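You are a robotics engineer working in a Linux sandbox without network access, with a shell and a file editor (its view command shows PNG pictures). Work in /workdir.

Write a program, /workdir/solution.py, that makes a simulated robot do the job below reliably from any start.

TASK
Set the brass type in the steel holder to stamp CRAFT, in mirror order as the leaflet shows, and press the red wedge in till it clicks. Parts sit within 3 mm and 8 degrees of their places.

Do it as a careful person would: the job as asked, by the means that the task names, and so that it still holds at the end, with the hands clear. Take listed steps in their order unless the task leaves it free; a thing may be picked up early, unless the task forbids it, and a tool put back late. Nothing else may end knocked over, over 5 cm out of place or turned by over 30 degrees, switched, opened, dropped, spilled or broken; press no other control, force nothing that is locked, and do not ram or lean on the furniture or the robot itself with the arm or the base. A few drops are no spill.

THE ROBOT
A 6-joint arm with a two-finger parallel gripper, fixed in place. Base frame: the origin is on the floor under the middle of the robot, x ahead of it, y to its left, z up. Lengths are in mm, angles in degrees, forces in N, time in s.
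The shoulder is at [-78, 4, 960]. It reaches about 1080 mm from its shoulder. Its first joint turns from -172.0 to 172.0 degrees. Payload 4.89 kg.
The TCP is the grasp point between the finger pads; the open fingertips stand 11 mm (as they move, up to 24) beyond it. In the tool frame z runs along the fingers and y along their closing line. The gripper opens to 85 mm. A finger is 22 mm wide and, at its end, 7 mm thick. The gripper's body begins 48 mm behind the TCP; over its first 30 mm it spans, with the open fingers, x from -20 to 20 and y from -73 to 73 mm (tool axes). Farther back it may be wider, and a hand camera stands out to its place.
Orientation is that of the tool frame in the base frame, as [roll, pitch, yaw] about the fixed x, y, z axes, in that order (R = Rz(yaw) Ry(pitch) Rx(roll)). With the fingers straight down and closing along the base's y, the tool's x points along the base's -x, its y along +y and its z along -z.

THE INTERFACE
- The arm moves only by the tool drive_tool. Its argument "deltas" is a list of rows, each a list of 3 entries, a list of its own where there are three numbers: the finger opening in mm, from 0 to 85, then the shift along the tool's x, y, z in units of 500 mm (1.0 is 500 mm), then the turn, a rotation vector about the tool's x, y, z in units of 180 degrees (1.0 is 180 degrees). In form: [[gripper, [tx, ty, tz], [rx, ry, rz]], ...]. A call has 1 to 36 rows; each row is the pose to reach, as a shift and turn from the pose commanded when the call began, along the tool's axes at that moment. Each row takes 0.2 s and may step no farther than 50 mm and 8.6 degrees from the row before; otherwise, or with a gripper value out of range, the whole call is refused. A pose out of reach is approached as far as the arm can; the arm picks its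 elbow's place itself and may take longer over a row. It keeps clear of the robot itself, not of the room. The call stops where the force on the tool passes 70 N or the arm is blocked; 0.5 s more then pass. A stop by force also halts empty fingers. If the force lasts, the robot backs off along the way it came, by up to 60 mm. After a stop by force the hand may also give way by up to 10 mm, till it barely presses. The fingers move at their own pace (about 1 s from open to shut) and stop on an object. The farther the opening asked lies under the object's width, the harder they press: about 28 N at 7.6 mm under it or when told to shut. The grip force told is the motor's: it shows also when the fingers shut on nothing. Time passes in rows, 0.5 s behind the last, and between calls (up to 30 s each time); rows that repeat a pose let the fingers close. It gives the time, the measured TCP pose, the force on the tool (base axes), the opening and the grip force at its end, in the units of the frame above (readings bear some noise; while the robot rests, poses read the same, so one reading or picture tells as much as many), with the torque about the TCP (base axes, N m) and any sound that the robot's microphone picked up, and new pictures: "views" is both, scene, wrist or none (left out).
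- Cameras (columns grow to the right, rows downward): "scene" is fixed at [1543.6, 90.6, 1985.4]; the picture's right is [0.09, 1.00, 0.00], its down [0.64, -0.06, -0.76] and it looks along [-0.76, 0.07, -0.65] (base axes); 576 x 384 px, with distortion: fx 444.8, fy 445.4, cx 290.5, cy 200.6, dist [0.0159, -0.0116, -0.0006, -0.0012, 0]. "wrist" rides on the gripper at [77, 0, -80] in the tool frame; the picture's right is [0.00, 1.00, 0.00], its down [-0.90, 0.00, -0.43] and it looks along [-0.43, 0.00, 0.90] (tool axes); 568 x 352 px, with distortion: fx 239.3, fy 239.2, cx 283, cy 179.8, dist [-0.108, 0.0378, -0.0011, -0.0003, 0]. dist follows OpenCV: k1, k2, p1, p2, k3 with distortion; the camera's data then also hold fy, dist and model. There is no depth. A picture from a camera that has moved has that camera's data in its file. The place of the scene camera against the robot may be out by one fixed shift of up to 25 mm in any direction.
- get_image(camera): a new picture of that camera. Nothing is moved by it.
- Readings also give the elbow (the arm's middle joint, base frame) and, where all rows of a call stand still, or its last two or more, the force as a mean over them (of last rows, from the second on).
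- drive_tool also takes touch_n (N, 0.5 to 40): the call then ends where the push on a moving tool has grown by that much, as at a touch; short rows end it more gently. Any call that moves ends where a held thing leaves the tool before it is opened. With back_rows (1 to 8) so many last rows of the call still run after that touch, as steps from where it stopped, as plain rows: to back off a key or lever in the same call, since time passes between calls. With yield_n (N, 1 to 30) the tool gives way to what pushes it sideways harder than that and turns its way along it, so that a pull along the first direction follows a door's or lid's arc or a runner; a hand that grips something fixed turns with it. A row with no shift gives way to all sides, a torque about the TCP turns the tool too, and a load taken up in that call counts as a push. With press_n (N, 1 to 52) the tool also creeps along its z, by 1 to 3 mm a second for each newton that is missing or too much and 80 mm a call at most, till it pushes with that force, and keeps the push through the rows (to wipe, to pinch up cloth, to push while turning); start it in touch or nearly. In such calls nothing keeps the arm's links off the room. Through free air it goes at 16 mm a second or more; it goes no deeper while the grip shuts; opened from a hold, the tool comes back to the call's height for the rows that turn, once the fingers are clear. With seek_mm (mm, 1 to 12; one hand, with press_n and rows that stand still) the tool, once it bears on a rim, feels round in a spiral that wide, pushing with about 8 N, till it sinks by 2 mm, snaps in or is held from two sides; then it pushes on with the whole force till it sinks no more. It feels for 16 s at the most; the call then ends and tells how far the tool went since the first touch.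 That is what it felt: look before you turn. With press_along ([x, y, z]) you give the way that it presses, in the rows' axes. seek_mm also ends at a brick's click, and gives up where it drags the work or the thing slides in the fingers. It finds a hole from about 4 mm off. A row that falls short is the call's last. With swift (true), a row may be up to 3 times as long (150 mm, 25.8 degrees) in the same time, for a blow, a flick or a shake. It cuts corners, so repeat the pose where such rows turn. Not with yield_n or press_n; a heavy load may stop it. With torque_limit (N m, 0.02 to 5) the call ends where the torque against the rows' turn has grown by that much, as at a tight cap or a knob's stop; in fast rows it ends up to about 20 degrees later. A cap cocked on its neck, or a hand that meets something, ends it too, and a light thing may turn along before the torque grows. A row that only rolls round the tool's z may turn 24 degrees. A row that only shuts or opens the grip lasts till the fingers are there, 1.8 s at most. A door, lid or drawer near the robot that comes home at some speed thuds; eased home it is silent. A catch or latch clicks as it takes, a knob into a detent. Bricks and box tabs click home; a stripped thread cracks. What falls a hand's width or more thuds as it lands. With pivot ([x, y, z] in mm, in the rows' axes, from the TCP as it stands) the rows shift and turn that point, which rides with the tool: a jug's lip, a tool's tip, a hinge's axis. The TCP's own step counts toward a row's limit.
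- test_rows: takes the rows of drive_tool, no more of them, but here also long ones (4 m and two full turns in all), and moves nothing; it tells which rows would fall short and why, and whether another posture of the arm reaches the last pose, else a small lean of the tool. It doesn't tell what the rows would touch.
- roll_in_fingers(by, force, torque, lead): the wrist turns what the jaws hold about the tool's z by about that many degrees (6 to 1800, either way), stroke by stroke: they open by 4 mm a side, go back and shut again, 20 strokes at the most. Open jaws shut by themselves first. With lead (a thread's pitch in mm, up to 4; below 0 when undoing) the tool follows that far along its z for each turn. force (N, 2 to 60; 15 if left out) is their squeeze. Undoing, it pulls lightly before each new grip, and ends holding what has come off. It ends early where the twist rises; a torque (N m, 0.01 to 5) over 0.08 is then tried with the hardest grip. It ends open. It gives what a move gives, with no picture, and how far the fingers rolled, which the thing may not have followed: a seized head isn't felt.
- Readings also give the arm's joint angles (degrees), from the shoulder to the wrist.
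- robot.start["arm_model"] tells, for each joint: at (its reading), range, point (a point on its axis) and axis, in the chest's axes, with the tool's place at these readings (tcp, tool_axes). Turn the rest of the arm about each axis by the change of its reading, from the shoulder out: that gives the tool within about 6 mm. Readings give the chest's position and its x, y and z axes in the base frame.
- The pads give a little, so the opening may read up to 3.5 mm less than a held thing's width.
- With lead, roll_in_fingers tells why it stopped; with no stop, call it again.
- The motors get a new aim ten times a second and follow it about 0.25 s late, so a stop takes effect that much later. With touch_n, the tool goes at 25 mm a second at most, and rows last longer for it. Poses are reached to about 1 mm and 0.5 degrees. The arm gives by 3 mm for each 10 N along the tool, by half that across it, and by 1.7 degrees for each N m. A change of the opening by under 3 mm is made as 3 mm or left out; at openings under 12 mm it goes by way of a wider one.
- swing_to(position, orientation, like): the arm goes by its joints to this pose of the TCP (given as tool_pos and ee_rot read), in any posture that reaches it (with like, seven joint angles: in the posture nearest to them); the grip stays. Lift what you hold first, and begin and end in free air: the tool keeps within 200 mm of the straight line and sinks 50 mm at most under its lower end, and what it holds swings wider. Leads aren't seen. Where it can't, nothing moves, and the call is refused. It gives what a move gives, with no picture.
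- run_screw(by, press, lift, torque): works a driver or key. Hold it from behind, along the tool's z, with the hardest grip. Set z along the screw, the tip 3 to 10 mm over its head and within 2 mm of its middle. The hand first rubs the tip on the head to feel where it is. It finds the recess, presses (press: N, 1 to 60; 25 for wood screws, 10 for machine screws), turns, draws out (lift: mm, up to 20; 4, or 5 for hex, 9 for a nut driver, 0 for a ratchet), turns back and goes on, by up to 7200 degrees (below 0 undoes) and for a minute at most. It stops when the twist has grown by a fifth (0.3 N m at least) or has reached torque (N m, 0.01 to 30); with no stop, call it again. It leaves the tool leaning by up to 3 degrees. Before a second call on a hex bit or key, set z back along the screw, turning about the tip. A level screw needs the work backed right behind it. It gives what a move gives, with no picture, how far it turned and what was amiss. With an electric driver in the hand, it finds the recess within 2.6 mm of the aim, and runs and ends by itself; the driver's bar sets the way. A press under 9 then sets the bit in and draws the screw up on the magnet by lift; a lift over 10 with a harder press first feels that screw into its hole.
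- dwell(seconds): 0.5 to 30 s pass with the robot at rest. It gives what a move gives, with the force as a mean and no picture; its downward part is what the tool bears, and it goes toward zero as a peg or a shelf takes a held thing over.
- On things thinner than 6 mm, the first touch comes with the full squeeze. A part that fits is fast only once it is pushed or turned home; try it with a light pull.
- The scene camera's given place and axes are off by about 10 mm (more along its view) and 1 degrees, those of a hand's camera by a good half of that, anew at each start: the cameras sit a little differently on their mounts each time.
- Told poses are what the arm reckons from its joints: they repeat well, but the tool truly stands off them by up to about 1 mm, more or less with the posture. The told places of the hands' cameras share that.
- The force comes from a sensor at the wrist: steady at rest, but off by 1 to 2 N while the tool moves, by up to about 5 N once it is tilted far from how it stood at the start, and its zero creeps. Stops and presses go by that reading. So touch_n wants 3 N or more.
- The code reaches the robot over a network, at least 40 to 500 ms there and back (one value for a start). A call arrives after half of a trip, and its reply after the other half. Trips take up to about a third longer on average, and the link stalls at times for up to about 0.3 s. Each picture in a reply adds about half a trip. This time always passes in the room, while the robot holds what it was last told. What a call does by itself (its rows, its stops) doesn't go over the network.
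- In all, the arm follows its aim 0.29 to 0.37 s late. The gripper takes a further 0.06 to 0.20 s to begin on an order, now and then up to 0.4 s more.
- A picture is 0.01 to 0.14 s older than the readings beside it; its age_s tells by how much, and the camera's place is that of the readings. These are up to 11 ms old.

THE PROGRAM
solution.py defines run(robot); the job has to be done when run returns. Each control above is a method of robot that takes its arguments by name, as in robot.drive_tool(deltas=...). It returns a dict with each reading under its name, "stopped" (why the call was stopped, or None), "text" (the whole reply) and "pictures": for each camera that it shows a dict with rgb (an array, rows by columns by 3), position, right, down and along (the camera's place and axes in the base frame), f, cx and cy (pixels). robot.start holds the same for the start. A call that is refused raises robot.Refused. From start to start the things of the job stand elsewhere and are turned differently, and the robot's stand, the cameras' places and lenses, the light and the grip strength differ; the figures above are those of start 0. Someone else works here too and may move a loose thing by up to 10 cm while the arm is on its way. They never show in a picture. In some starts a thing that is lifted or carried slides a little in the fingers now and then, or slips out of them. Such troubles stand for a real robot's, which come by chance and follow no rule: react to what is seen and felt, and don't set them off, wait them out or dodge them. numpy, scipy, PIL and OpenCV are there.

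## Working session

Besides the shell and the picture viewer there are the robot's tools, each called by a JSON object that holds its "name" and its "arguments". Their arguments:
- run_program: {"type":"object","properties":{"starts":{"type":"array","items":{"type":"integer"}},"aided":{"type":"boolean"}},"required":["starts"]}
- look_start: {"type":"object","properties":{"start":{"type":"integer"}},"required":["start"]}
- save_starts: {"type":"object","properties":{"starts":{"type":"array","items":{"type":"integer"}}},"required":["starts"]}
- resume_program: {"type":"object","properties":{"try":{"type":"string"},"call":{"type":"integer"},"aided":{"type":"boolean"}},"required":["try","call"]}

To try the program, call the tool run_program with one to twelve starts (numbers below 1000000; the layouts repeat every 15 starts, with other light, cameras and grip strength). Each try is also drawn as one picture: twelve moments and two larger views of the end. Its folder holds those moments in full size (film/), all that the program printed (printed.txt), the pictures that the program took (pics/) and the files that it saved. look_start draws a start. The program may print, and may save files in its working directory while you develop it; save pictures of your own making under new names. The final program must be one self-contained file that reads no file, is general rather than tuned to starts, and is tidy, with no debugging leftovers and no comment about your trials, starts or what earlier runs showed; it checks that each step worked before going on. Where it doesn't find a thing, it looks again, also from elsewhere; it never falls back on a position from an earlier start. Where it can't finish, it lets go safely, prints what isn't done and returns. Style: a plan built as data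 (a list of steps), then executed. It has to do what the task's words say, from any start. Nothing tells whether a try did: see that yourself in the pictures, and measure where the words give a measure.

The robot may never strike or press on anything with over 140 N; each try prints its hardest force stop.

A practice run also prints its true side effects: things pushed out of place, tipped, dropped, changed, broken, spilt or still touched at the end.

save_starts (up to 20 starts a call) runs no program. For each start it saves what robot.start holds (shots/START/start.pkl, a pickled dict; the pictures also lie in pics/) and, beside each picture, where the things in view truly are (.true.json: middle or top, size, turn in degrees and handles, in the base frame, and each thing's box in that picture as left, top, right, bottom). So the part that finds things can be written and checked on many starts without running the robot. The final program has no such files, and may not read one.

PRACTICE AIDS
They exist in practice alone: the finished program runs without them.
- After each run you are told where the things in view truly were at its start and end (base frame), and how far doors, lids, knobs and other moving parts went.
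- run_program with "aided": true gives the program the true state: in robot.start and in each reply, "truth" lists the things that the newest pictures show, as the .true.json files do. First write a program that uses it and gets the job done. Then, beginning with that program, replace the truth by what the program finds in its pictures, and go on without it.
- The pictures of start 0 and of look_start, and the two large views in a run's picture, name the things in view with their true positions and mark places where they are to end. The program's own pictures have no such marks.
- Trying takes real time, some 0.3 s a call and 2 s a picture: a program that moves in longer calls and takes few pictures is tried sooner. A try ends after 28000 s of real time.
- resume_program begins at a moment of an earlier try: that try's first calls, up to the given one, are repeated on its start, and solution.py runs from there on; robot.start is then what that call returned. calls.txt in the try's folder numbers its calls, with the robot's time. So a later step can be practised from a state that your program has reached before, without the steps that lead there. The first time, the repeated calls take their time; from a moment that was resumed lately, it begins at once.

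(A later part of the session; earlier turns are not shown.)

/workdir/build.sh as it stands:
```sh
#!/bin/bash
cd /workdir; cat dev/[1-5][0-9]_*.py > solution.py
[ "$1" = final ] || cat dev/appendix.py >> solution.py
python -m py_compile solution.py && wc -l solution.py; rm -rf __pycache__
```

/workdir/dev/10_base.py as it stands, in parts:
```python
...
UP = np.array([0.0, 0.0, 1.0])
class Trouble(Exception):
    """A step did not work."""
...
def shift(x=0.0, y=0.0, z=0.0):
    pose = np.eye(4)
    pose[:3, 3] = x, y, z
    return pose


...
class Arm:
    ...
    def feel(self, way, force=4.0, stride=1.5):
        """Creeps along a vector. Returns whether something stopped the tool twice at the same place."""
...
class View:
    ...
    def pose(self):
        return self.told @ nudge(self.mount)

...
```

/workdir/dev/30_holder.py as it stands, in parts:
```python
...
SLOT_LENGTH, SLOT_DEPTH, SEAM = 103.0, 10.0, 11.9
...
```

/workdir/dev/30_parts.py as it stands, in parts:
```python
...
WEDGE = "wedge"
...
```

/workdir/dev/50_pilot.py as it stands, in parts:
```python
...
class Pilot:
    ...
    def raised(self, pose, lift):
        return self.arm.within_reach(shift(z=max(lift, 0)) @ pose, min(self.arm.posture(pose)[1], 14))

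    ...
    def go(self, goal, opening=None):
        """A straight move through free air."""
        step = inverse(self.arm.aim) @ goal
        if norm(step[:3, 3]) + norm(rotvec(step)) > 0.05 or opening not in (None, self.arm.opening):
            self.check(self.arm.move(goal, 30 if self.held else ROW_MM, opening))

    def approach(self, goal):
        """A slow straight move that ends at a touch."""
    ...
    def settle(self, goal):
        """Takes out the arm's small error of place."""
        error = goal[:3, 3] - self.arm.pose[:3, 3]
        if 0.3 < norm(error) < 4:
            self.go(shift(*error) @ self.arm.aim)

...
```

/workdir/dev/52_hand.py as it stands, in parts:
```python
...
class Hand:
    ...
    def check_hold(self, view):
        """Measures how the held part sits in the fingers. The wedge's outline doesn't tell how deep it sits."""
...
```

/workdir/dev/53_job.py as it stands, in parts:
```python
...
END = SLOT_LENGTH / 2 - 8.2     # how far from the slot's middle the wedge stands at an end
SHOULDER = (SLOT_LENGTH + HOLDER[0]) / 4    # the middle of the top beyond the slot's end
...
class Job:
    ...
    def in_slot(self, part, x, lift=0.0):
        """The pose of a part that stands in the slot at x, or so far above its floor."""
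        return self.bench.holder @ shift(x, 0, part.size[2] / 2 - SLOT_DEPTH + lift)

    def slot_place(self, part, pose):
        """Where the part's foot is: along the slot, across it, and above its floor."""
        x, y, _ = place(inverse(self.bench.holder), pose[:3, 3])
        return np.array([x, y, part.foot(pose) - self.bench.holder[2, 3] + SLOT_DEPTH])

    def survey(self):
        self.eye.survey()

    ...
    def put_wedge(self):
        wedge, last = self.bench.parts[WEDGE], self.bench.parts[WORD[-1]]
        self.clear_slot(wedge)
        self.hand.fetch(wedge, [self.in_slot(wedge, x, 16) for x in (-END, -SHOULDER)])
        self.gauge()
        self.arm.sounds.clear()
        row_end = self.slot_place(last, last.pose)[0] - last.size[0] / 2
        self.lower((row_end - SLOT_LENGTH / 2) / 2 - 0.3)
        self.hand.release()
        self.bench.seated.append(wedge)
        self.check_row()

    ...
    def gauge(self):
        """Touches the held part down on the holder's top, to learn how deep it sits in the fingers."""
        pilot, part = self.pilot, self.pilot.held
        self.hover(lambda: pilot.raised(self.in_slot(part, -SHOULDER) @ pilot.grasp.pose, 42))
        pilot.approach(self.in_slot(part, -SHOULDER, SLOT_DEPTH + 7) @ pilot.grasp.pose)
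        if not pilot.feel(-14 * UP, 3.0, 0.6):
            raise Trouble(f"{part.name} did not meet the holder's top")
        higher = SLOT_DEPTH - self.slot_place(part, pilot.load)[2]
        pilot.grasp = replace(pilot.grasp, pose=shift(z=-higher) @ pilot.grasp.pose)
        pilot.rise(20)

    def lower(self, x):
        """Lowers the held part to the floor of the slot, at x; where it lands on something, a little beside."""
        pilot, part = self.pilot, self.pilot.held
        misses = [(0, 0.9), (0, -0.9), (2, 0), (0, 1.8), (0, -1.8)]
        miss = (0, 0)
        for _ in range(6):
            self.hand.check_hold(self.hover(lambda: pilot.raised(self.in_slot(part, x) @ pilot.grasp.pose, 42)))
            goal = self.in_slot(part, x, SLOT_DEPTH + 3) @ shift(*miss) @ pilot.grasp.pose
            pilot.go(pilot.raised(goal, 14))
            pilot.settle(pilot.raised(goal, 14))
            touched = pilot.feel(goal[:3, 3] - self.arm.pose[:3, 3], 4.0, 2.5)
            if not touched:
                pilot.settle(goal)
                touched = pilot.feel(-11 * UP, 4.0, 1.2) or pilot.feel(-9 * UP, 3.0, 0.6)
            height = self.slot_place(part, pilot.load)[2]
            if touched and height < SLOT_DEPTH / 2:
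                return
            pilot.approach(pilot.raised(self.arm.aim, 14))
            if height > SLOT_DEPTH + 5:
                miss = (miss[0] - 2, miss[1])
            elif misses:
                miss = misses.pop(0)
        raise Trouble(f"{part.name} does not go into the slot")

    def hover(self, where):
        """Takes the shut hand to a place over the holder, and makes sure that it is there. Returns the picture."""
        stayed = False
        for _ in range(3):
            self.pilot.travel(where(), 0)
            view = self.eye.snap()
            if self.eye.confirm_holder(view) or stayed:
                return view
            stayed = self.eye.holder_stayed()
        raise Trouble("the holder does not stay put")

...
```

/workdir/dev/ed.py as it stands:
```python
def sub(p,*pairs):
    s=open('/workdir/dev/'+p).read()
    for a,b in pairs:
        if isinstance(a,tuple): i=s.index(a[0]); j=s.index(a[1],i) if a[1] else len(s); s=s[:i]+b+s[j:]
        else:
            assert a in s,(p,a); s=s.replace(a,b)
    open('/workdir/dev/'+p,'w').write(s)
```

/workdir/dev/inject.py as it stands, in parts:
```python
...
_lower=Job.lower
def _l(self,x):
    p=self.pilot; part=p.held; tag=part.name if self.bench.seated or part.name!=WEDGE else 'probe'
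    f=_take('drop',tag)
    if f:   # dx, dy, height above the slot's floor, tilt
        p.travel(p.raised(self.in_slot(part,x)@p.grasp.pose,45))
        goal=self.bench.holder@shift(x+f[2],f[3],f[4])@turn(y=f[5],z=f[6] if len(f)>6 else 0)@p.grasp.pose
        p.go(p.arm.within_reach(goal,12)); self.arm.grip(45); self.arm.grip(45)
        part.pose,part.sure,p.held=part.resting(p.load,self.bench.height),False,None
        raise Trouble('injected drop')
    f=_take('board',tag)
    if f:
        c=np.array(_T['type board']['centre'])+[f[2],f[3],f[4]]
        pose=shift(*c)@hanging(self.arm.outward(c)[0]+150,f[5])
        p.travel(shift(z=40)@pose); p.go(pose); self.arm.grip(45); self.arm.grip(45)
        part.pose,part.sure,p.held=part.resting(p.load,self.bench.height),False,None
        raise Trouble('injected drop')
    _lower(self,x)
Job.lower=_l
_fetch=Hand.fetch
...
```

View /tmp/a.png

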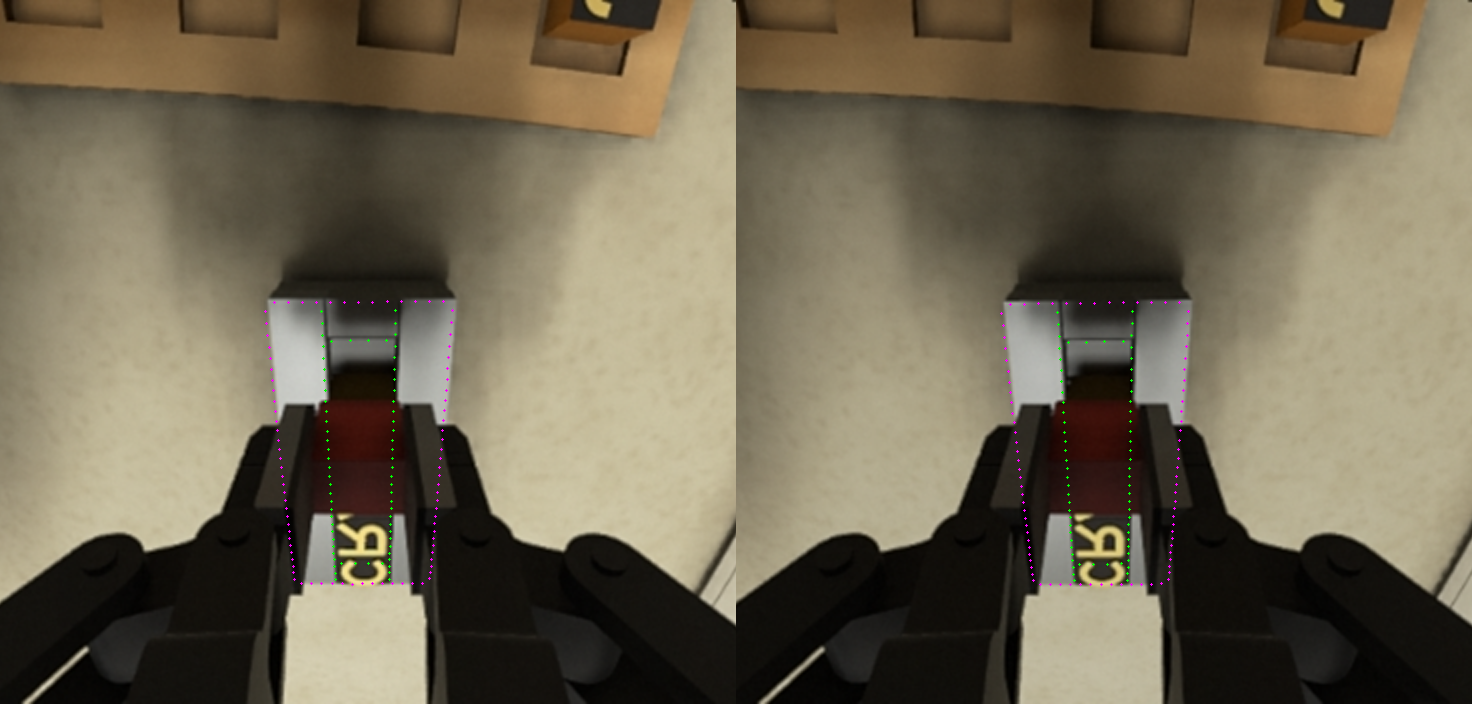

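```bash
cd /workdir; cat > dev/t_lower.py <<'E'
import re,glob,sys,numpy as np,collections
np.set_printoptions(suppress=True,precision=2,linewidth=170)
A=[];B=[];tries=collections.Counter(); wt=collections.Counter()
for f in sorted(sum([glob.glob('runs/%s_start*/dev.log'%r) for r in sys.argv[1:]],[])):
    x=None
    for l in open(f):
        m=re.search(r'lower (\S+) \.\.\.',l)
        if m:
            if x is not None: (wt if x<-42 else tries)[n]+=1
            x=float(m[1]); n=0
        m=re.search(r'feel \[(.*?)\] (\S+) (\S+) -> (\w+).*slot \[(.*?)\]',l)
        if m and x is not None:
            s=np.array(m[5].split(),float)
            if m[3]=='2.50': n+=1
            if n==1 and m[3]=='2.50' and m[4]=='False': A.append([s[0]-x,s[1]])
            if n==1 and m[3]=='1.20': B.append([s[0]-x,s[1],s[2],m[4]=='True',x<-42])
    if x is not None: (wt if x<-42 else tries)[n]+=1
A=np.array(A);B=np.array(B)
print('phase1 sd',A.std(0),len(A)); t=(B[:,3]>0)&(B[:,2]>5)
print('phase2 sd ok',B[~t,:2].std(0),'blocked',t.sum(),'of',len(B)); print(B[t][:,[0,1,2,4]].tolist()); print('letters/probe',sorted(tries.items()),'wedge',sorted(wt.items()))
E
python dev/t_lower.py 016 017 018 019
```

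```text
phase1 sd [0.37 0.39] 211
phase2 sd ok [0.47 0.44] blocked 38 of 211
[[-0.29999999999999716, 0.2, 9.4, 0.0], [-0.20000000000000284, 0.7, 7.3, 0.0], [0.0, 0.7, 8.6, 0.0], [0.0, 0.6, 8.0, 0.0], [-0.20000000000000284, -0.3, 9.4, 1.0], [-0.10000000000000142, -0.5, 8.4, 0.0], [-0.4000000000000057, 0.9, 9.7, 1.0], [-0.10000000000000142, 0.3, 8.4, 1.0], [0.20000000000000284, -0.4, 7.9, 0.0], [-0.4000000000000057, -0.1, 7.5, 0.0], [-0.3000000000000007, 0.7, 5.8, 0.0], [-0.05000000000000071, -0.8, 8.5, 0.0], [-0.2, 0.2, 10.5, 0.0], [-0.05000000000000071, 0.7, 8.3, 0.0], [-1.9000000000000057, -0.1, 8.9, 1.0], [0.0, 0.1, 9.0, 0.0], [-0.5, 0.2, 9.8, 0.0], [-0.7, 0.5, 8.7, 0.0], [0.3999999999999986, -1.1, 10.1, 1.0], [-0.6000000000000014, -0.2, 9.3, 0.0], [-0.19999999999999574, -0.2, 8.9, 0.0], [0.0, 0.0, 9.5, 0.0], [-0.5, 0.0, 9.6, 0.0], [0.5, 0.4, 8.9, 0.0], [0.30000000000000004, 0.6, 8.9, 0.0], [0.15000000000000213, 0.3, 8.7, 0.0], [-0.29999999999999716, -1.0, 9.9, 0.0], [0.4299999999999997, 0.3, 9.2, 1.0], [0.4000000000000057, -0.6, 9.6, 0.0], [0.6999999999999957, 0.5, 11.2, 0.0], [0.4499999999999993, 0.8, 8.2, 0.0], [0.10000000000000142, 0.4, 10.3, 0.0], [-0.05999999999999517, 0.2, 8.8, 1.0], [-0.19999999999999574, -0.1, 9.6, 0.0], [-0.10000000000000142, 0.4, 9.4, 0.0], [0.6000000000000001, 0.6, 8.3, 0.0], [-0.25, 0.4, 8.7, 0.0], [0.04000000000000625, 0.6, 9.3, 1.0]]
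letters/probe [(0, 6), (1, 156), (2, 28), (3, 2), (5, 2)] wedge [(1, 14), (2, 6), (3, 2), (6, 9)]
```

```bash
cd /workdir; python - <<'E'
exec(open('dev/ed.py').read())
sub('53_job.py',
(("        misses = [(0, 0.9)","    def hover("),
'''        for miss in ((0, 0), (0, 0.9), (0, -0.9), (1.2, 0), (0, 1.8), (0, -1.8)):
            self.hand.check_hold(self.hover(lambda: pilot.raised(self.in_slot(part, x) @ pilot.grasp.pose, 42)))
            goal = self.in_slot(part, x, SLOT_DEPTH + 3) @ shift(*miss) @ pilot.grasp.pose
            pilot.go(pilot.raised(goal, 14))
            pilot.settle(pilot.raised(goal, 14))
            touched = pilot.feel(goal[:3, 3] - self.arm.pose[:3, 3], 4.0, 2.5)
            if not touched:
                pilot.settle(goal)
                touched = pilot.feel(-11 * UP, 4.0, 1.2) or pilot.feel(-9 * UP, 3.0, 0.6)
            if part.name == WEDGE and 3 < self.depth() < SLOT_DEPTH - 0.6:     # its taper guides it from here
                pilot.feel(-(self.depth() + 3) * UP, 9.0, 0.8)
            height = self.depth()
            if touched and height < SLOT_DEPTH / 2:
                return
            pilot.approach(pilot.raised(self.arm.aim, 14))
            if height > SLOT_DEPTH + 5:
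                break
        raise Trouble(f"{part.name} does not go into the slot")

'''.replace('self.depth()','self.to_floor()')),
("    def survey(self):\n",'''    def to_floor(self):
        """How far the held part is above the slot's floor."""
        return self.slot_place(self.pilot.held, self.pilot.load)[2]

    def survey(self):
'''),
("higher = SLOT_DEPTH - self.slot_place(part, pilot.load)[2]","higher = SLOT_DEPTH - self.to_floor()"),
("self.hover(lambda: pilot.raised(self.in_slot(part, -SHOULDER) @ pilot.grasp.pose, 42))","self.hover(lambda: pilot.raised(self.in_slot(part, -END) @ pilot.grasp.pose, 42))"),
("self.lower((row_end - SLOT_LENGTH / 2) / 2 - 0.3)","self.lower((row_end - SLOT_LENGTH / 2) / 2 - 0.9)"))
E
./build.sh; sed -n '/def find_catch/,/def put_by/p' dev/53_job.py | head -12
```

```text
1896 solution.py
    def find_catch(self):
        """Only one end of the slot has the catch for the wedge. It does not show, but the wedge stands higher on it."""
        wedge, pilot = self.bench.parts[WEDGE], self.pilot
        self.hand.fetch(wedge, [self.in_slot(wedge, side * END, 6) for side in (1, -1)])
        steps = []
        for side in (1, -1):
            self.lower(side * (END - 7))
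            floor, along = self.arm.pose[2, 3], side * self.bench.holder[:3, 0]
            pilot.go(shift(z=2.5) @ self.arm.aim)
            if not pilot.feel(16 * along, 3.0, 0.6):
                raise Trouble("the wedge did not meet the slot's end")
            pilot.go(shift(*(-0.3 * along)) @ self.arm.aim)
```

```bash
cd /workdir; python - <<'E'
exec(open('dev/ed.py').read())
sub('53_job.py',
("    def lower(self, x):","    def lower(self, x, tight=False):"),
("if part.name == WEDGE and 3 < self.to_floor() < SLOT_DEPTH - 0.6:     # its taper guides it from here","if tight and 3 < self.to_floor() < SLOT_DEPTH - 0.6:    # from here its taper guides it"),
("/ 2 - 0.9)","/ 2 - 0.9, True)"))
s=open('dev/inject.py').read().replace("def _l(self,x):","def _l(self,x,*a):").replace("_lower(self,x)\n","_lower(self,x,*a)\n"); open('dev/inject.py','w').write(s)
E
./build.sh
```

```text
1896 solution.py
```

{"name": "run_program", "arguments": {"starts": [45,46,47,48,49,50,52,53], "aided": true}}

```text
start 45: the program ran to its end; ended at 970 s after 518 calls; force stops 0; side effects: none; picture: runs/020_start45/film.png
truly, at the start (base frame, mm): type holder middle [551.0, 744.0, 752.0], turned -71.0 degrees; letter c type middle [367.0, 589.0, 752.0], turned -153.0 degrees; letter r type middle [268.0, 589.0, 752.0], turned -178.0 degrees; letter a type middle [336.0, 688.0, 752.0], turned 26.0 degrees; letter f type middle [448.0, 625.0, 752.0], turned -33.0 degrees; letter t type middle [373.0, 852.0, 752.0], turned 147.0 degrees; locking wedge middle [393.0, 784.0, 748.0], turned 153.0 degrees; letter e type middle [222.0, 715.0, 762.0], turned 0.0 degrees; type board middle [245.0, 740.0, 747.0], turned 0.0 degrees; letter g type middle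 [222.0, 765.0, 762.0], turned -180.0 degrees; letter j type middle [268.0, 815.0, 762.0], turned 0.0 degrees
truly, at the end (base frame, mm): type holder middle [551.0, 744.0, 752.0], turned -71.0 degrees; letter c type middle [565.0, 704.0, 766.0], turned -71.0 degrees; letter r type middle [559.0, 721.0, 766.0], turned -71.0 degrees; letter a type middle [552.0, 739.0, 766.0], turned -71.0 degrees; letter f type middle [547.0, 756.0, 766.0], turned -71.0 degrees; letter t type middle [542.0, 769.0, 766.0], turned -71.0 degrees; locking wedge middle [537.0, 785.0, 769.0], turned -71.0 degrees; leaflet middle [476.0, 1014.0, 873.0], turned 7.0 degrees; letter j type middle [268.0, 815.0, 762.0], turned 0.0 degrees; cracked strap middle [744.0, 964.0, 746.0], turned 8.0 degrees; type board middle [245.0, 740.0, 747.0], turned 0.0 degrees; letter g type middle [222.0, 765.0, 762.0], turned -180.0 degrees; letter e type middle [222.0, 715.0, 762.0], turned 0.0 degrees; scrap tray middle [850.0, 960.0, 752.0], turned 0.0 degrees
Could not set C: C slipped out of the fingers.
Could not set C: C slipped out of the fingers.
Could not set F: F slipped out of the fingers.
Could not set T: T slipped out of the fingers.
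Could not set T: T slipped out of the fingers.
Could not set T: T slipped out of the fingers.
CRAFT is set and the wedge has clicked.

start 46: the program ran to its end; ended at 740 s after 347 calls; force stops 0; side effects: none; picture: runs/020_start46/film.png
truly, at the start (base frame, mm): type holder middle [268.0, 764.0, 752.0], turned 5.0 degrees; letter c type middle [152.0, 883.0, 752.0], turned 84.0 degrees; letter r type middle [218.0, 903.0, 752.0], turned -148.0 degrees; letter a type middle [197.0, 618.0, 752.0], turned 144.0 degrees; letter f type middle [69.0, 568.0, 752.0], turned -31.0 degrees; letter t type middle [242.0, 667.0, 752.0], turned 176.0 degrees; locking wedge middle [366.0, 656.0, 748.0], turned -142.0 degrees
truly, at the end (base frame, mm): type holder middle [269.0, 764.0, 752.0], turned 5.0 degrees; letter c type middle [312.0, 767.0, 766.0], turned 5.0 degrees; letter r type middle [293.0, 766.0, 766.0], turned 5.0 degrees; letter a type middle [274.0, 764.0, 766.0], turned 5.0 degrees; letter f type middle [257.0, 763.0, 766.0], turned 5.0 degrees; letter t type middle [242.0, 762.0, 766.0], turned 5.0 degrees; locking wedge middle [225.0, 760.0, 769.0], turned -175.0 degrees; letter j type middle [118.0, 815.0, 762.0], turned 0.0 degrees; type board middle [95.0, 740.0, 747.0], turned 0.0 degrees; letter g type middle [72.0, 765.0, 762.0], turned -180.0 degrees; letter e type middle [72.0, 715.0, 762.0], turned 0.0 degrees; leaflet middle [239.0, 1049.0, 873.0], turned 0.0 degrees; cracked strap middle [594.0, 964.0, 746.0], turned 8.0 degrees
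CRAFT is set and the wedge has clicked.

start 47: the program ran to its end; ended at 861 s after 438 calls; force stops 0; side effects: none; picture: runs/020_start47/film.png
truly, at the start (base frame, mm): type holder middle [792.0, -264.0, 752.0], turned -178.0 degrees; letter c type middle [832.0, -66.0, 752.0], turned 157.0 degrees; letter r type middle [909.0, -259.0, 752.0], turned 72.0 degrees; letter a type middle [905.0, -392.0, 752.0], turned -123.0 degrees; letter f type middle [977.0, -85.0, 752.0], turned 14.0 degrees; letter t type middle [666.0, -236.0, 752.0], turned 142.0 degrees; locking wedge middle [875.0, -341.0, 748.0], turned 11.0 degrees
truly, at the end (base frame, mm): type holder middle [792.0, -264.0, 752.0], turned -179.0 degrees; letter c type middle [749.0, -265.0, 766.0], turned -179.0 degrees; letter r type middle [767.0, -265.0, 766.0], turned -179.0 degrees; letter a type middle [787.0, -264.0, 766.0], turned -179.0 degrees; letter f type middle [804.0, -264.0, 766.0], turned -179.0 degrees; letter t type middle [818.0, -263.0, 766.0], turned -179.0 degrees; locking wedge middle [835.0, -263.0, 769.0], turned -179.0 degrees; type board middle [840.0, -145.0, 747.0], turned -90.0 degrees; letter j type middle [915.0, -168.0, 762.0], turned -90.0 degrees; letter e type middle [815.0, -122.0, 762.0], turned -90.0 degrees; letter g type middle [865.0, -122.0, 762.0], turned 90.0 degrees; leaflet middle [1070.0, -327.0, 873.0], turned -90.0 degrees
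CRAFT is set and the wedge has clicked.

start 48: the program ran to its end; ended at 1046 s after 529 calls; force stops 0; side effects: none; picture: runs/020_start48/film.png
truly, at the start (base frame, mm): type holder middle [348.0, 737.0, 752.0], turned 128.0 degrees; letter c type middle [186.0, 566.0, 752.0], turned -47.0 degrees; letter r type middle [233.0, 597.0, 752.0], turned 7.0 degrees; letter a type middle [482.0, 758.0, 752.0], turned 64.0 degrees; letter f type middle [414.0, 609.0, 752.0], turned 60.0 degrees; letter t type middle [499.0, 673.0, 752.0], turned 131.0 degrees; locking wedge middle [312.0, 610.0, 748.0], turned 54.0 degrees; letter e type middle [172.0, 715.0, 762.0], turned 0.0 degrees; letter g type middle [172.0, 765.0, 762.0], turned -180.0 degrees; type board middle [195.0, 740.0, 747.0], turned 0.0 degrees
truly, at the end (base frame, mm): type holder middle [348.0, 737.0, 752.0], turned 128.0 degrees; letter c type middle [322.0, 771.0, 766.0], turned 128.0 degrees; letter r type middle [333.0, 757.0, 766.0], turned 128.0 degrees; letter a type middle [345.0, 741.0, 766.0], turned 128.0 degrees; letter f type middle [355.0, 728.0, 766.0], turned 128.0 degrees; letter t type middle [364.0, 716.0, 766.0], turned 128.0 degrees; locking wedge middle [375.0, 703.0, 769.0], turned -53.0 degrees; type board middle [195.0, 740.0, 747.0], turned 0.0 degrees; letter e type middle [172.0, 715.0, 762.0], turned 0.0 degrees; leaflet middle [401.0, 980.0, 873.0], turned -1.0 degrees; cracked strap middle [694.0, 964.0, 746.0], turned 8.0 degrees
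Could not feel which end of the slot takes the wedge: wedge slipped out of the fingers.
Could not set C: C slipped out of the fingers.
Could not set C: C slipped out of the fingers.
CRAFT is set and the wedge has clicked.

start 49: the program ran to its end; ended at 1210 s after 627 calls; force stops 0; side effects: none; picture: runs/020_start49/film.png
truly, at the start (base frame, mm): type holder middle [367.0, 844.0, 752.0], turned 102.0 degrees; letter c type middle [468.0, 811.0, 752.0], turned -126.0 degrees; letter r type middle [188.0, 635.0, 752.0], turned -126.0 degrees; letter a type middle [332.0, 741.0, 752.0], turned 28.0 degrees; letter f type middle [371.0, 636.0, 752.0], turned -153.0 degrees; letter t type middle [275.0, 804.0, 752.0], turned 97.0 degrees; locking wedge middle [400.0, 706.0, 748.0], turned -90.0 degrees
truly, at the end (base frame, mm): type holder middle [367.0, 845.0, 752.0], turned 102.0 degrees; letter c type middle [358.0, 887.0, 766.0], turned 102.0 degrees; letter r type middle [361.0, 869.0, 766.0], turned 102.0 degrees; letter a type middle [366.0, 850.0, 766.0], turned 102.0 degrees; letter f type middle [369.0, 833.0, 766.0], turned 102.0 degrees; letter t type middle [373.0, 819.0, 766.0], turned 102.0 degrees; locking wedge middle [376.0, 802.0, 769.0], turned -78.0 degrees; letter j type middle [218.0, 865.0, 762.0], turned 0.0 degrees; type board middle [195.0, 790.0, 747.0], turned 0.0 degrees; letter g type middle [172.0, 815.0, 762.0], turned 180.0 degrees; letter e type middle [172.0, 765.0, 762.0], turned 0.0 degrees; leaflet middle [390.0, 1053.0, 873.0], turned -5.0 degrees; cracked strap middle [694.0, 1014.0, 746.0], turned 8.0 degrees
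Could not set F: F slipped out of the fingers.
Could not put the wedge in: wedge does not go into the slot.
Could not set T: T slipped out of the fingers.
Could not set T: T slipped out of the fingers.
CRAFT is set and the wedge has clicked.

start 50: the program ran to its end; ended at 674 s after 353 calls; force stops 0; side effects: none; picture: runs/020_start50/film.png
truly, at the start (base frame, mm): type holder middle [862.0, -251.0, 752.0], turned 86.0 degrees; letter c type middle [932.0, -361.0, 752.0], turned 118.0 degrees; letter r type middle [781.0, -358.0, 752.0], turned -22.0 degrees; letter a type middle [662.0, -225.0, 752.0], turned 11.0 degrees; letter f type middle [941.0, -21.0, 752.0], turned 148.0 degrees; letter t type middle [740.0, -300.0, 752.0], turned -127.0 degrees; locking wedge middle [746.0, -233.0, 748.0], turned -89.0 degrees
truly, at the end (base frame, mm): type holder middle [862.0, -250.0, 752.0], turned 86.0 degrees; letter c type middle [864.0, -207.0, 766.0], turned 86.0 degrees; letter r type middle [864.0, -225.0, 766.0], turned 86.0 degrees; letter a type middle [862.0, -245.0, 766.0], turned 86.0 degrees; letter f type middle [860.0, -262.0, 766.0], turned 86.0 degrees; letter t type middle [859.0, -276.0, 766.0], turned 86.0 degrees; locking wedge middle [858.0, -293.0, 769.0], turned -94.0 degrees; type board middle [840.0, -95.0, 747.0], turned -90.0 degrees; leaflet middle [1075.0, -260.0, 873.0], turned -88.0 degrees; letter g type middle [865.0, -72.0, 762.0], turned 90.0 degrees; letter e type middle [815.0, -72.0, 762.0], turned -90.0 degrees; cracked strap middle [1064.0, -594.0, 746.0], turned -82.0 degrees
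CRAFT is set and the wedge has clicked.

start 52: the program ran to its end; ended at 990 s after 538 calls; force stops 0; side effects: none; picture: runs/020_start52/film.png
truly, at the start (base frame, mm): type holder middle [896.0, -369.0, 752.0], turned 66.0 degrees; letter c type middle [709.0, -249.0, 752.0], turned -143.0 degrees; letter r type middle [818.0, -14.0, 752.0], turned -151.0 degrees; letter a type middle [964.0, -121.0, 752.0], turned 102.0 degrees; letter f type middle [714.0, -201.0, 752.0], turned 154.0 degrees; letter t type middle [879.0, -204.0, 752.0], turned 166.0 degrees; locking wedge middle [817.0, -193.0, 748.0], turned -8.0 degrees; letter e type middle [815.0, -72.0, 762.0], turned -90.0 degrees; type board middle [840.0, -95.0, 747.0], turned -90.0 degrees; letter g type middle [865.0, -72.0, 762.0], turned 90.0 degrees
truly, at the end (base frame, mm): type holder middle [896.0, -368.0, 752.0], turned 67.0 degrees; letter c type middle [914.0, -329.0, 766.0], turned 67.0 degrees; letter r type middle [906.0, -346.0, 766.0], turned 67.0 degrees; letter a type middle [898.0, -364.0, 766.0], turned 67.0 degrees; letter f type middle [892.0, -379.0, 766.0], turned 67.0 degrees; letter t type middle [885.0, -393.0, 766.0], turned 67.0 degrees; locking wedge middle [879.0, -408.0, 769.0], turned -114.0 degrees; leaflet middle [1144.0, -274.0, 873.0], turned -87.0 degrees; cracked strap middle [1064.0, -594.0, 746.0], turned -82.0 degrees; type board middle [840.0, -95.0, 747.0], turned -90.0 degrees; scrap tray middle [1060.0, -700.0, 752.0], turned -90.0 degrees
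Could not set R: R is not in its place.
Could not set A: A slipped out of the fingers.
Could not set T: T has shifted in the fingers.
CRAFT is set and the wedge has clicked.

start 53: the program ran to its end; ended at 737 s after 378 calls; force stops 0; side effects: none; picture: runs/020_start53/film.png
truly, at the start (base frame, mm): type holder middle [876.0, -365.0, 752.0], turned -121.0 degrees; letter c type middle [918.0, -245.0, 752.0], turned -34.0 degrees; letter r type middle [673.0, -84.0, 752.0], turned 92.0 degrees; letter a type middle [692.0, -142.0, 752.0], turned -93.0 degrees; letter f type middle [777.0, -333.0, 752.0], turned -74.0 degrees; letter t type middle [667.0, -266.0, 752.0], turned -117.0 degrees; locking wedge middle [834.0, -235.0, 748.0], turned -63.0 degrees; letter e type middle [815.0, -72.0, 762.0], turned -90.0 degrees
truly, at the end (base frame, mm): type holder middle [876.0, -365.0, 752.0], turned -121.0 degrees; letter c type middle [854.0, -402.0, 766.0], turned -121.0 degrees; letter r type middle [863.0, -386.0, 766.0], turned -121.0 degrees; letter a type middle [874.0, -370.0, 766.0], turned -121.0 degrees; letter f type middle [882.0, -355.0, 766.0], turned -121.0 degrees; letter t type middle [889.0, -343.0, 766.0], turned -121.0 degrees; locking wedge middle [898.0, -328.0, 769.0], turned -121.0 degrees; letter j type middle [915.0, -118.0, 762.0], turned -90.0 degrees; leaflet middle [1117.0, -258.0, 873.0], turned -105.0 degrees; type board middle [840.0, -95.0, 747.0], turned -90.0 degrees; cracked strap middle [1064.0, -594.0, 746.0], turned -82.0 degrees; scrap tray middle [1060.0, -700.0, 752.0], turned -90.0 degrees
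CRAFT is set and the wedge has clicked.
```

```bash
cd /workdir; for s in 45 48 49 52; do echo == $s; grep "pick .*True\|RAISED\|STOP\|HEARD" runs/020_start$s/dev.log | grep -v "set_letter\|fetch RAI" | cut -c1-130 | sed 's/  */ /g; s/Trouble//'; done; python dev/t_lower.py 020 | tail -1
```

```text
== 45
 140.9 pick wedge G([[-15.8 -0. 20.5] yaw -180.0 tilt 150.0] w21 c3.2 dn-30) -> True gap 21.2
 197.4 pick wedge G([[-7.3 -0. 25.8] yaw 180.0 tilt 173.0] w21 c1.5 dn-7) -> True gap 21.2
 281.3 STOP stopped in row 3: the held thing left the tool; the commanded pose is now the measured one [[369.8 591.3 821.9] yaw -1
 281.3 pick C G([[-3.7 0. 23.6] yaw 0.0 tilt 180.0] w22 c0.4 dn0) RAISED ('C slipped out of the fingers')
 316.2 STOP stopped in row 3: the held thing left the tool; the commanded pose is now the measured one [[370.6 605.4 821.9] yaw -1
 316.2 pick C G([[-3.7 0. 23.6] yaw 0.0 tilt 180.0] w22 c0.4 dn0) RAISED ('C slipped out of the fingers')
 351.3 pick C G([[-3.7 0. 23.6] yaw 0.0 tilt 180.0] w22 c0.4 dn0) -> True gap 22.0
 391.0 pick R G([[-3. 0. 23.6] yaw 0.0 tilt 180.0] w22 c0.7 dn0) -> True gap 22.0
 431.5 pick A G([[-2.3 -0. 23.6] yaw 180.0 tilt 180.0] w22 c1.2 dn0) -> True gap 22.0
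 476.6 pick F G([[-4.4 0. 24.8] yaw -0.0 tilt 173.0] w22 c2.2 dn-7) -> True gap 22.0
 478.1 STOP stopped in row 5: the held thing left the tool; the commanded pose is now the measured one [[542.9 765. 832.8] yaw -7
 478.1 lower -18.05 RAISED ('F slipped out of the fingers')
 543.1 pick F G([[-4.4 0. 24.8] yaw -0.0 tilt 173.0] w22 c2.2 dn-7) -> True gap 22.0
 581.6 STOP stopped in row 3: the held thing left the tool; the commanded pose is now the measured one [[374.3 850.8 823. ] yaw -3
 581.6 pick T G([[-2.9 -0. 24.8] yaw 180.0 tilt 173.0] w22 c2.0 dn7) RAISED ('T slipped out of the fingers')
 647.2 pick T G([[-20.7 -0. -7.9] yaw 0.0 tilt 83.0] w22 c0.7 dn-7) -> True gap 23.2
 708.9 pick T G([[-19.5 -0. 0. ] yaw -90.0 tilt 90.0] w23 c0.0 dn0) -> True gap 23.2
 711.8 STOP stopped in row 10: the held thing left the tool; the commanded pose is now the measured one [[371.8 670. 822.3] yaw 1
 711.8 set_aside RAISED ('T slipped out of the fingers')
 774.2 pick T G([[-20.3 0. 12.3] yaw -0.0 tilt 120.0] w22 c3.0 dn60) -> True gap 22.0
 788.0 STOP stopped in row 8: the held thing left the tool; the commanded pose is now the measured one [[389.6 659.7 773.4] yaw 15
 788.0 set_aside RAISED ('T slipped out of the fingers')
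 834.7 pick T G([[-2.9 0. 24.8] yaw -0.0 tilt 173.0] w22 c1.8 dn-7) -> True gap 22.0
 908.6 pick wedge G([[-0.2 0. 26.6] yaw -0.0 tilt 166.0] w21 c2.0 dn-14) -> True gap 21.2
 961.6 HEARD snap
== 48
 154.4 pick wedge G([[-20.5 0. 11.8] yaw -0.0 tilt 120.0] w21 c3.2 dn60) -> True gap 21.1
 226.7 pick wedge G([[-4.5 -0. 24.6] yaw 180.0 tilt 180.0] w21 c0.2 dn0) -> True gap 21.1
 229.1 STOP stopped in row 7: the held thing left the tool; the commanded pose is now the measured one [[329.7 761.8 836.1] yaw -5
 229.1 lower 36.30 RAISED ('wedge slipped out of the fingers')
 229.1 find_catch RAISED ('wedge slipped out of the fingers')
 325.8 pick wedge G([[-7.3 -0. 25.8] yaw 180.0 tilt 173.0] w21 c0.9 dn-7) -> True gap 21.1
 496.7 STOP stopped in row 3: the held thing left the tool; the commanded pose is now the measured one [[183.9 569.5 821.4] yaw 13
 496.7 pick C G([[-3.7 -0. 23.6] yaw 180.0 tilt 180.0] w22 c0.4 dn0) RAISED ('C slipped out of the fingers')
 536.5 pick C G([[-6.5 -0. 24.8] yaw 180.0 tilt 173.0] w22 c1.1 dn-7) -> True gap 22.1
 538.1 STOP stopped in row 4: the held thing left the tool; the commanded pose is now the measured one [[330.2 760.9 832.3] yaw -5
 538.1 lower 36.70 RAISED ('C slipped out of the fingers')
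 577.2 pick C G([[-3.7 -0. 23.6] yaw 180.0 tilt 180.0] w22 c0.4 dn0) -> True gap 22.1
 641.4 pick R G([[-3. -0. 23.6] yaw 180.0 tilt 180.0] w22 c0.7 dn0) -> True gap 22.1
 704.6 pick A G([[-2.3 -0. 23.6] yaw 180.0 tilt 180.0] w22 c0.6 dn0) -> True gap 22.1
 766.9 pick F G([[-6. -0. 23.6] yaw 180.0 tilt 180.0] w22 c1.4 dn0) -> True gap 22.1
 873.9 pick T G([[-4.4 0. 23.6] yaw 0.0 tilt 180.0] w22 c0.7 dn0) -> True gap 22.1
 967.9 pick wedge G([[-4.5 -0. 24.6] yaw 180.0 tilt 180.0] w21 c0.3 dn0) -> True gap 21.1
1036.7 HEARD snap
== 49
 154.8 pick wedge G([[-24. 0. 11.8] yaw -0.0 tilt 120.0] w21 c4.4 dn60) -> True gap 21.3
 233.6 pick wedge G([[-9.9 -0. 26.6] yaw 180.0 tilt 166.0] w21 c1.9 dn-14) -> True gap 21.3
 329.0 pick C G([[ 2.9 0. 25.9] yaw -0.0 tilt 173.0] w22 c0.7 dn-7) -> True gap 22.1
 370.8 pick C G([[-6.5 -0. 24.8] yaw 180.0 tilt 173.0] w22 c2.0 dn-7) -> True gap 22.1
 415.4 pick R G([[-5.8 0. 24.8] yaw 0.0 tilt 173.0] w22 c2.1 dn7) -> True gap 22.1
 462.9 pick A G([[-2.3 -0. 23.6] yaw 180.0 tilt 180.0] w22 c1.1 dn0) -> True gap 22.1
 504.4 STOP stopped in row 3: the held thing left the tool; the commanded pose is now the measured one [[374.8 639.7 821.6] yaw -1
 504.4 pick F G([[-6. 0. 23.6] yaw 0.0 tilt 180.0] w22 c2.0 dn0) RAISED ('F slipped out of the fingers')
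 572.5 pick F G([[ 0. 21.1 12.4] yaw -90.0 tilt 120.0] w13 c4.8 dn60) -> True gap 12.9
 625.9 pick F G([[-6. -0. 23.6] yaw 180.0 tilt 180.0] w22 c1.4 dn0) -> True gap 22.1
 669.3 pick T G([[-9.8 -0. 25.6] yaw 180.0 tilt 166.0] w22 c3.1 dn-14) -> True gap 22.1
 754.0 pick wedge G([[-4.5 -0. 24.6] yaw 180.0 tilt 180.0] w21 c0.4 dn0) -> True gap 21.3
 791.0 lower -43.85 True RAISED ('wedge does not go into the slot')
 791.0 put_wedge RAISED ('wedge does not go into the slot')
 856.8 pick T G([[-4.4 -0. 23.6] yaw 180.0 tilt 180.0] w22 c0.8 dn0) -> True gap 22.1
 901.7 pick F G([[-6. -0. 23.6] yaw 180.0 tilt 180.0] w22 c1.4 dn0) -> True gap 22.1
 969.2 STOP stopped in row 3: the held thing left the tool; the commanded pose is now the measured one [[395.1 716.4 821.6] yaw 15
 969.2 pick T G([[-4.4 -0. 23.6] yaw 180.0 tilt 180.0] w22 c0.8 dn0) RAISED ('T slipped out of the fingers')
1015.4 pick T G([[-4.4 -0. 23.6] yaw 180.0 tilt 180.0] w22 c0.7 dn0) -> True gap 22.1
1017.2 STOP stopped in row 4: the held thing left the tool; the commanded pose is now the measured one [[373.1 809.5 831.4] yaw -7
1017.2 lower -32.70 RAISED ('T slipped out of the fingers')
1063.5 pick T G([[-4.4 -0. 23.6] yaw 180.0 tilt 180.0] w22 c0.6 dn0) -> True gap 22.1
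1140.2 pick wedge G([[-4.5 -0. 24.6] yaw 180.0 tilt 180.0] w21 c0.4 dn0) -> True gap 21.3
1201.4 HEARD snap
== 52
 138.7 pick wedge G([[-20.5 0. 11.8] yaw -0.0 tilt 120.0] w21 c3.2 dn60) -> True gap 21.1
 205.4 pick wedge G([[-4.5 -0. 24.6] yaw 180.0 tilt 180.0] w21 c2.6 dn0) -> True gap 21.1
 296.3 pick C G([[-2.2 0. 24.8] yaw -0.0 tilt 173.0] w22 c3.5 dn-7) -> True gap 22.1
 376.0 pick R G([[-5.8 0. 24.8] yaw 0.0 tilt 173.0] w22 c3.5 dn7) -> True gap 22.1
 408.6 check_row v53 RAISED ('R is not in its place')
 454.6 pick R G([[-3. 0. 23.6] yaw 0.0 tilt 180.0] w22 c2.9 dn0) -> True gap 22.1
 520.8 pick A G([[-0.8 0. 24.8] yaw -0.0 tilt 173.0] w22 c3.3 dn-7) -> True gap 22.1
 522.7 STOP stopped in row 7: the held thing left the tool; the commanded pose is now the measured one [[ 894. -369.3 833.5] yaw
 522.7 lower -1.30 RAISED ('A slipped out of the fingers')
 669.0 pick A G([[-13.6 -0. 20.4] yaw -180.0 tilt 150.0] w22 c3.0 dn-30) -> True gap 22.1
 715.9 pick A G([[-2.3 -0. 23.6] yaw 180.0 tilt 180.0] w22 c2.6 dn0) -> True gap 22.1
 755.3 pick F G([[-6. 0. 23.6] yaw 0.0 tilt 180.0] w22 c3.4 dn0) -> True gap 22.1
 807.6 pick T G([[-4.4 0. 23.6] yaw 0.0 tilt 180.0] w22 c2.7 dn0) -> True gap 22.1
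 811.1 lower -32.70 RAISED ('T has shifted in the fingers')
 867.8 pick T G([[-4.4 0. 23.6] yaw 0.0 tilt 180.0] w22 c3.0 dn0) -> True gap 22.1
 933.6 pick wedge G([[-4.5 -0. 24.6] yaw 180.0 tilt 180.0] w21 c2.9 dn0) -> True gap 21.4
 982.2 HEARD snap
letters/probe [(0, 6), (1, 37), (2, 16), (3, 3), (4, 1), (5, 2)] wedge []
```

```bash
cd /workdir; awk '$1>690 && $1<812' runs/020_start49/dev.log | grep -v " look \|guess_pose\|locate \|refit [CRA] " | cut -c1-175 | sed 's/  */ /g; s/array//g'; echo; awk '$1>376 && $1<404' runs/020_start52/dev.log | grep -v " look \|guess_pose\|locate " | cut -c1-175 | sed 's/  */ /g; s/array//g'; for s in 45 46 47 48 49 50 52 53; do awk '/lower -4[34]/{c=1} /check_row/{c=0} c&&/feel/' runs/020_start$s/dev.log | sed 's/.*\] \([0-9.]* [0-9.]* -> [A-Za-z]*\).*slot/\1/' | tr '\n' ' ' | sed 's/  */ /g'; echo; done
```

```text
 690.1 feel [-2.9 13.7 0. ] 3.00 0.60 -> True [373.8 809.7 791.3] F [-1.1, -1.5, -0.8] slot [-28.9 0.1 0.2]
 693.2 feel [-0. -0. -4.] 3.00 0.60 -> True [373.7 809.6 791.1] F [-0.8, -0.4, -0.3] slot [-28.9 0.2 -0. ]
 698.1 check_row v89 ...
 698.1 fit_holder -> ([[365.8 845.5 764.5] yaw 102.0 tilt 0.0], 0.85) TRUE [367.0, 844.0, 752.0] yaw 102.0 tilt 0
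 698.1 refit F v89 q 0.977 (([ 0.3, -0.3, 0. ]), ([ 0. , 0. , -0.3])) [[368.5 834.1 766. ] yaw 101.7 tilt 0.0] TRUE [370.0, 833.0, 766.0] yaw 102.0 tilt 0
 698.1 refit T v89 q 0.976 (([ 0.4, -0.4, 0. ]), ([ 0. , 0. , -0.9])) [[371.6 819.9 766. ] yaw 101.1 tilt 0.0] TRUE [373.0, 819.0, 766.0] yaw 102.0 tilt 0
 698.1 put_wedge ...
 732.7 examine wedge [400. 712.4 755.8] -> True [[400.7 711.9 755.5] yaw 150.4 tilt 0.0]TRUE [402.0, 710.0, 755.0] yaw 150.0 tilt 0
 743.9 refit wedge v97 q 0.009 (([-0.2, 0. , 0. ]), ([ 0. , 0. , -0.4])) [[400.9 711.7 755.5] yaw 150.0 tilt 0.0] TRUE [402.0, 710.0, 755.0] yaw 150.0 tilt
 747.7 refit wedge v98 q 0.006 (([-0.4, -0.2, 0. ]), ([0. , 0. , 0.1])) [[401.3 711.7 755.5] yaw 150.1 tilt 0.0] TRUE [402.0, 710.0, 755.0] yaw 150.0 tilt 0
 749.2 refit wedge v99 q 0.005 (([-0.1, 0. , 0. ]), ([ 0. , 0. , -0.3])) [[401.4 711.6 755.5] yaw 149.8 tilt 0.0] TRUE [402.0, 710.0, 755.0] yaw 150.0 tilt
 754.0 pick wedge G([[-4.5 -0. 24.6] yaw 180.0 tilt 180.0] w21 c0.4 dn0) -> True gap 21.3
 754.0 fetch -> None 
 754.0 gauge ...
 756.3 fit_holder -> ([[366. 845.6 764.5] yaw 101.8 tilt 0.0], 0.63) TRUE [367.0, 844.0, 752.0] yaw 102.0 tilt 0
 764.5 feel [ -0. -0. -14.] 3.00 0.60 -> True [379.6 784.1 803.9] F [-0.6, 0.0, 0.0] slot [-58.4 -0.8 10. ]
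 765.9 lower -43.85 True ...
 767.2 fit_holder -> ([[366. 845.6 764.5] yaw 101.8 tilt 0.0], 0.58) TRUE [367.0, 844.0, 752.0] yaw 102.0 tilt 0
 767.2 refit wedge v101 hand q 0.010 (([ 1. , 0.8, -2.8]), ([-0. , 2.1, 0. ])) [[374.9 805.6 809.2] yaw 101.7 tilt 2.0] TRUE [376.0, 803.0, 811.0] yaw 101.0 t
 767.2 refit wedge v101 hand q 0.012 (([-1.4, 1.1, 0. ]), ([-0., 0., 0.])) [[375.1 803.2 812.1] yaw 101.7 tilt 0.2] TRUE [376.0, 803.0, 811.0] yaw 101.0 tilt
 774.1 feel [ -0.9 -0.6 -13.9] 4.00 2.50 -> False [376.8 798.8 808.5] F [-0.8, -0.7, -0.6] slot [-44.8 -0. 14.6]
 779.2 feel [ -0. -0. -11.] 4.00 1.20 -> True [376.5 799.3 803.4] F [-1.0, -3.0, -0.1] slot [-44.5 0.2 9.4]
 783.3 fit_holder -> ([[366. 845.6 764.5] yaw 101.7 tilt 0.0], 0.61) TRUE [367.0, 844.0, 752.0] yaw 102.0 tilt 0
 783.3 refit wedge v102 hand q 0.011 (([ 1. , -0.1, -1.3]), ([0. , 1.3, 0. ])) [[375.2 805.7 810.1] yaw 101.7 tilt 1.4] TRUE [377.0, 805.0, 811.0] yaw 101.0 tilt
 783.3 refit wedge v102 hand q 0.011 (([-0.1, 0. , -0. ]), ([ 0., 0., -0.])) [[375.3 804.6 811.5] yaw 101.7 tilt 0.3] TRUE [377.0, 805.0, 811.0] yaw 101.0 tilt
 789.4 feel [ 0.6 -0.5 -14.3] 4.00 2.50 -> True [375. 799.5 817.2] F [-0.6, 0.4, 0.4] slot [-43.9 1.6 23.3]
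 791.0 lower -43.85 True RAISED Trouble('wedge does not go into the slot')
 791.0 put_wedge RAISED Trouble('wedge does not go into the slot')
 791.0 recover ...
 792.5 put_by ...
 805.4 feel [ -0. -0. -18.] -> True [322.1 683.1 780.2] F [-1.1, -0.3, -0.4] slot [-151.5 72.8 -13.7]
 810.1 set_aside -> None 

 380.5 fit_holder -> ([[ 896.1 -369.5 763.6] yaw 66.7 tilt 0.0], 0.69) TRUE [896.0, -368.0, 752.0] yaw 67.0 tilt 0
 380.5 refit R v52 hand q 0.879 (([0.5, 1.2, 1.9]), ([-0. , 0.3, 0. ])) [[ 900.7 -351.6 808.7] yaw 66.6 tilt 0.2] TRUE [901.0, -352.0, 807.0] yaw 66.0 tilt 0
 380.5 refit R v52 hand q 0.878 (([0.7, 1.2, 2.2]), ([-0., 0., 0.])) [[ 900.8 -351.3 809. ] yaw 66.6 tilt 0.1] TRUE [901.0, -352.0, 807.0] yaw 66.0 tilt 0
 384.8 feel [ 2.6 -0.3 -14.5] 4.00 2.50 -> False [ 902.5 -358.6 800.5] F [0.1, -0.1, -0.6] slot [19.1 -0.4 12.7]
 391.4 feel [ -0. -0. -11.] 4.00 1.20 -> False [ 900.8 -358.9 790.8] F [-2.9, 1.0, 0.5] slot [18.2 1.1 2.9]
 394.4 feel [-0. -0. -9.] 3.00 0.60 -> True [ 900.8 -358.8 790. ] F [-0.5, 0.1, 0.2] slot [18.2 1.1 2.2]
 398.7 feel [ 5.5 12.9 0. ] 3.00 0.60 -> True [ 901.6 -357.4 790.5] F [-0.5, 0.4, -0.4] slot [19.8 0.9 2.7]
 400.8 feel [-0. -0. -4.] 3.00 0.60 -> True [ 901.5 -357.7 790.5] F [-0.6, 0.4, -1.0] slot [19.5 0.9 2.7]
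4.00 2.50 -> False [-43.6 -0.6 13.7] 4.00 1.20 -> True [-42.7 0.3 6. ] 9.00 0.80 -> False [-41.7 0.1 0.9] 
4.00 2.50 -> False [-44.3 -0.2 13.6] 4.00 1.20 -> False [-43.7 0.1 1.7] 3.00 0.60 -> True [-43.8 0.2 1.4] 
4.00 2.50 -> False [-43.3 -0.1 13.1] 4.00 1.20 -> True [-43.1 -0.1 4.5] 9.00 0.80 -> False [-42.5 -0.2 1.1] 
4.00 2.50 -> False [-44.3 0.1 13.3] 4.00 1.20 -> True [-42.8 0.4 9.5] 4.00 2.50 -> False [-43.9 0.9 13. ] 4.00 1.20 -> False [-43.9 1. 2.2] 3.00 0.60 -> True [-44. 0.9 1.2] 
4.00 2.50 -> False [-44.8 -0. 14.6] 4.00 1.20 -> True [-44.5 0.2 9.4] 4.00 2.50 -> True [-43.9 1.6 23.3] 805.4 feel [ -0. -0. -18.] -> True [322.1 683.1 780.2] F [-1.1, -0.3, -0.4] slot [-151.5 72.8 -13.7] 869.5 feel [ -0. -0. -18.] -> True [397.1 714.5 774.5] F [-0.2, 0.3, 0.3] slot [-137.5 -6.7 -14.9] 4.00 2.50 -> False [-17.9 -0.2 12.9] 4.00 1.20 -> True [-17.7 0.2 8.3] 4.00 2.50 -> False [-18.6 0.8 12. ] 4.00 1.20 -> False [-17.7 0.3 2.3] 3.00 0.60 -> True [-17.8 0.4 -0.2] 3.00 0.60 -> True [-14.2 0.8 0.4] 3.00 0.60 -> True [-14.1 0.9 -0.3] 4.00 2.50 -> False [-44.5 -1.2 15.2] 4.00 1.20 -> True [-44.6 0.1 9.1] 9.00 0.80 -> False [-45. 0.4 0.8] 
4.00 2.50 -> False [-43. -0.1 13.6] 4.00 1.20 -> False [-44.1 -0.2 1.5] 3.00 0.60 -> True [-44.1 -0.2 1.2] 
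4.00 2.50 -> False [-45.2 0.3 12.9] 4.00 1.20 -> False [-43.6 -0.3 2. ] 3.00 0.60 -> True [-43.6 -0.2 1.5] 
4.00 2.50 -> False [-43.3 -0.2 13.4] 4.00 1.20 -> True [-44.3 -0.4 9. ] 9.00 0.80 -> True [-44.2 -0.4 8.9] 4.00 2.50 -> False [-43.4 0.2 13.7] 4.00 1.20 -> True [-43.1 1.2 9.9] 4.00 2.50 -> False [-43. -0.6 12.8] 4.00 1.20 -> False [-43.2 -0.8 2.8] 3.00 0.60 -> True [-43.2 -1. 1.5] 
```

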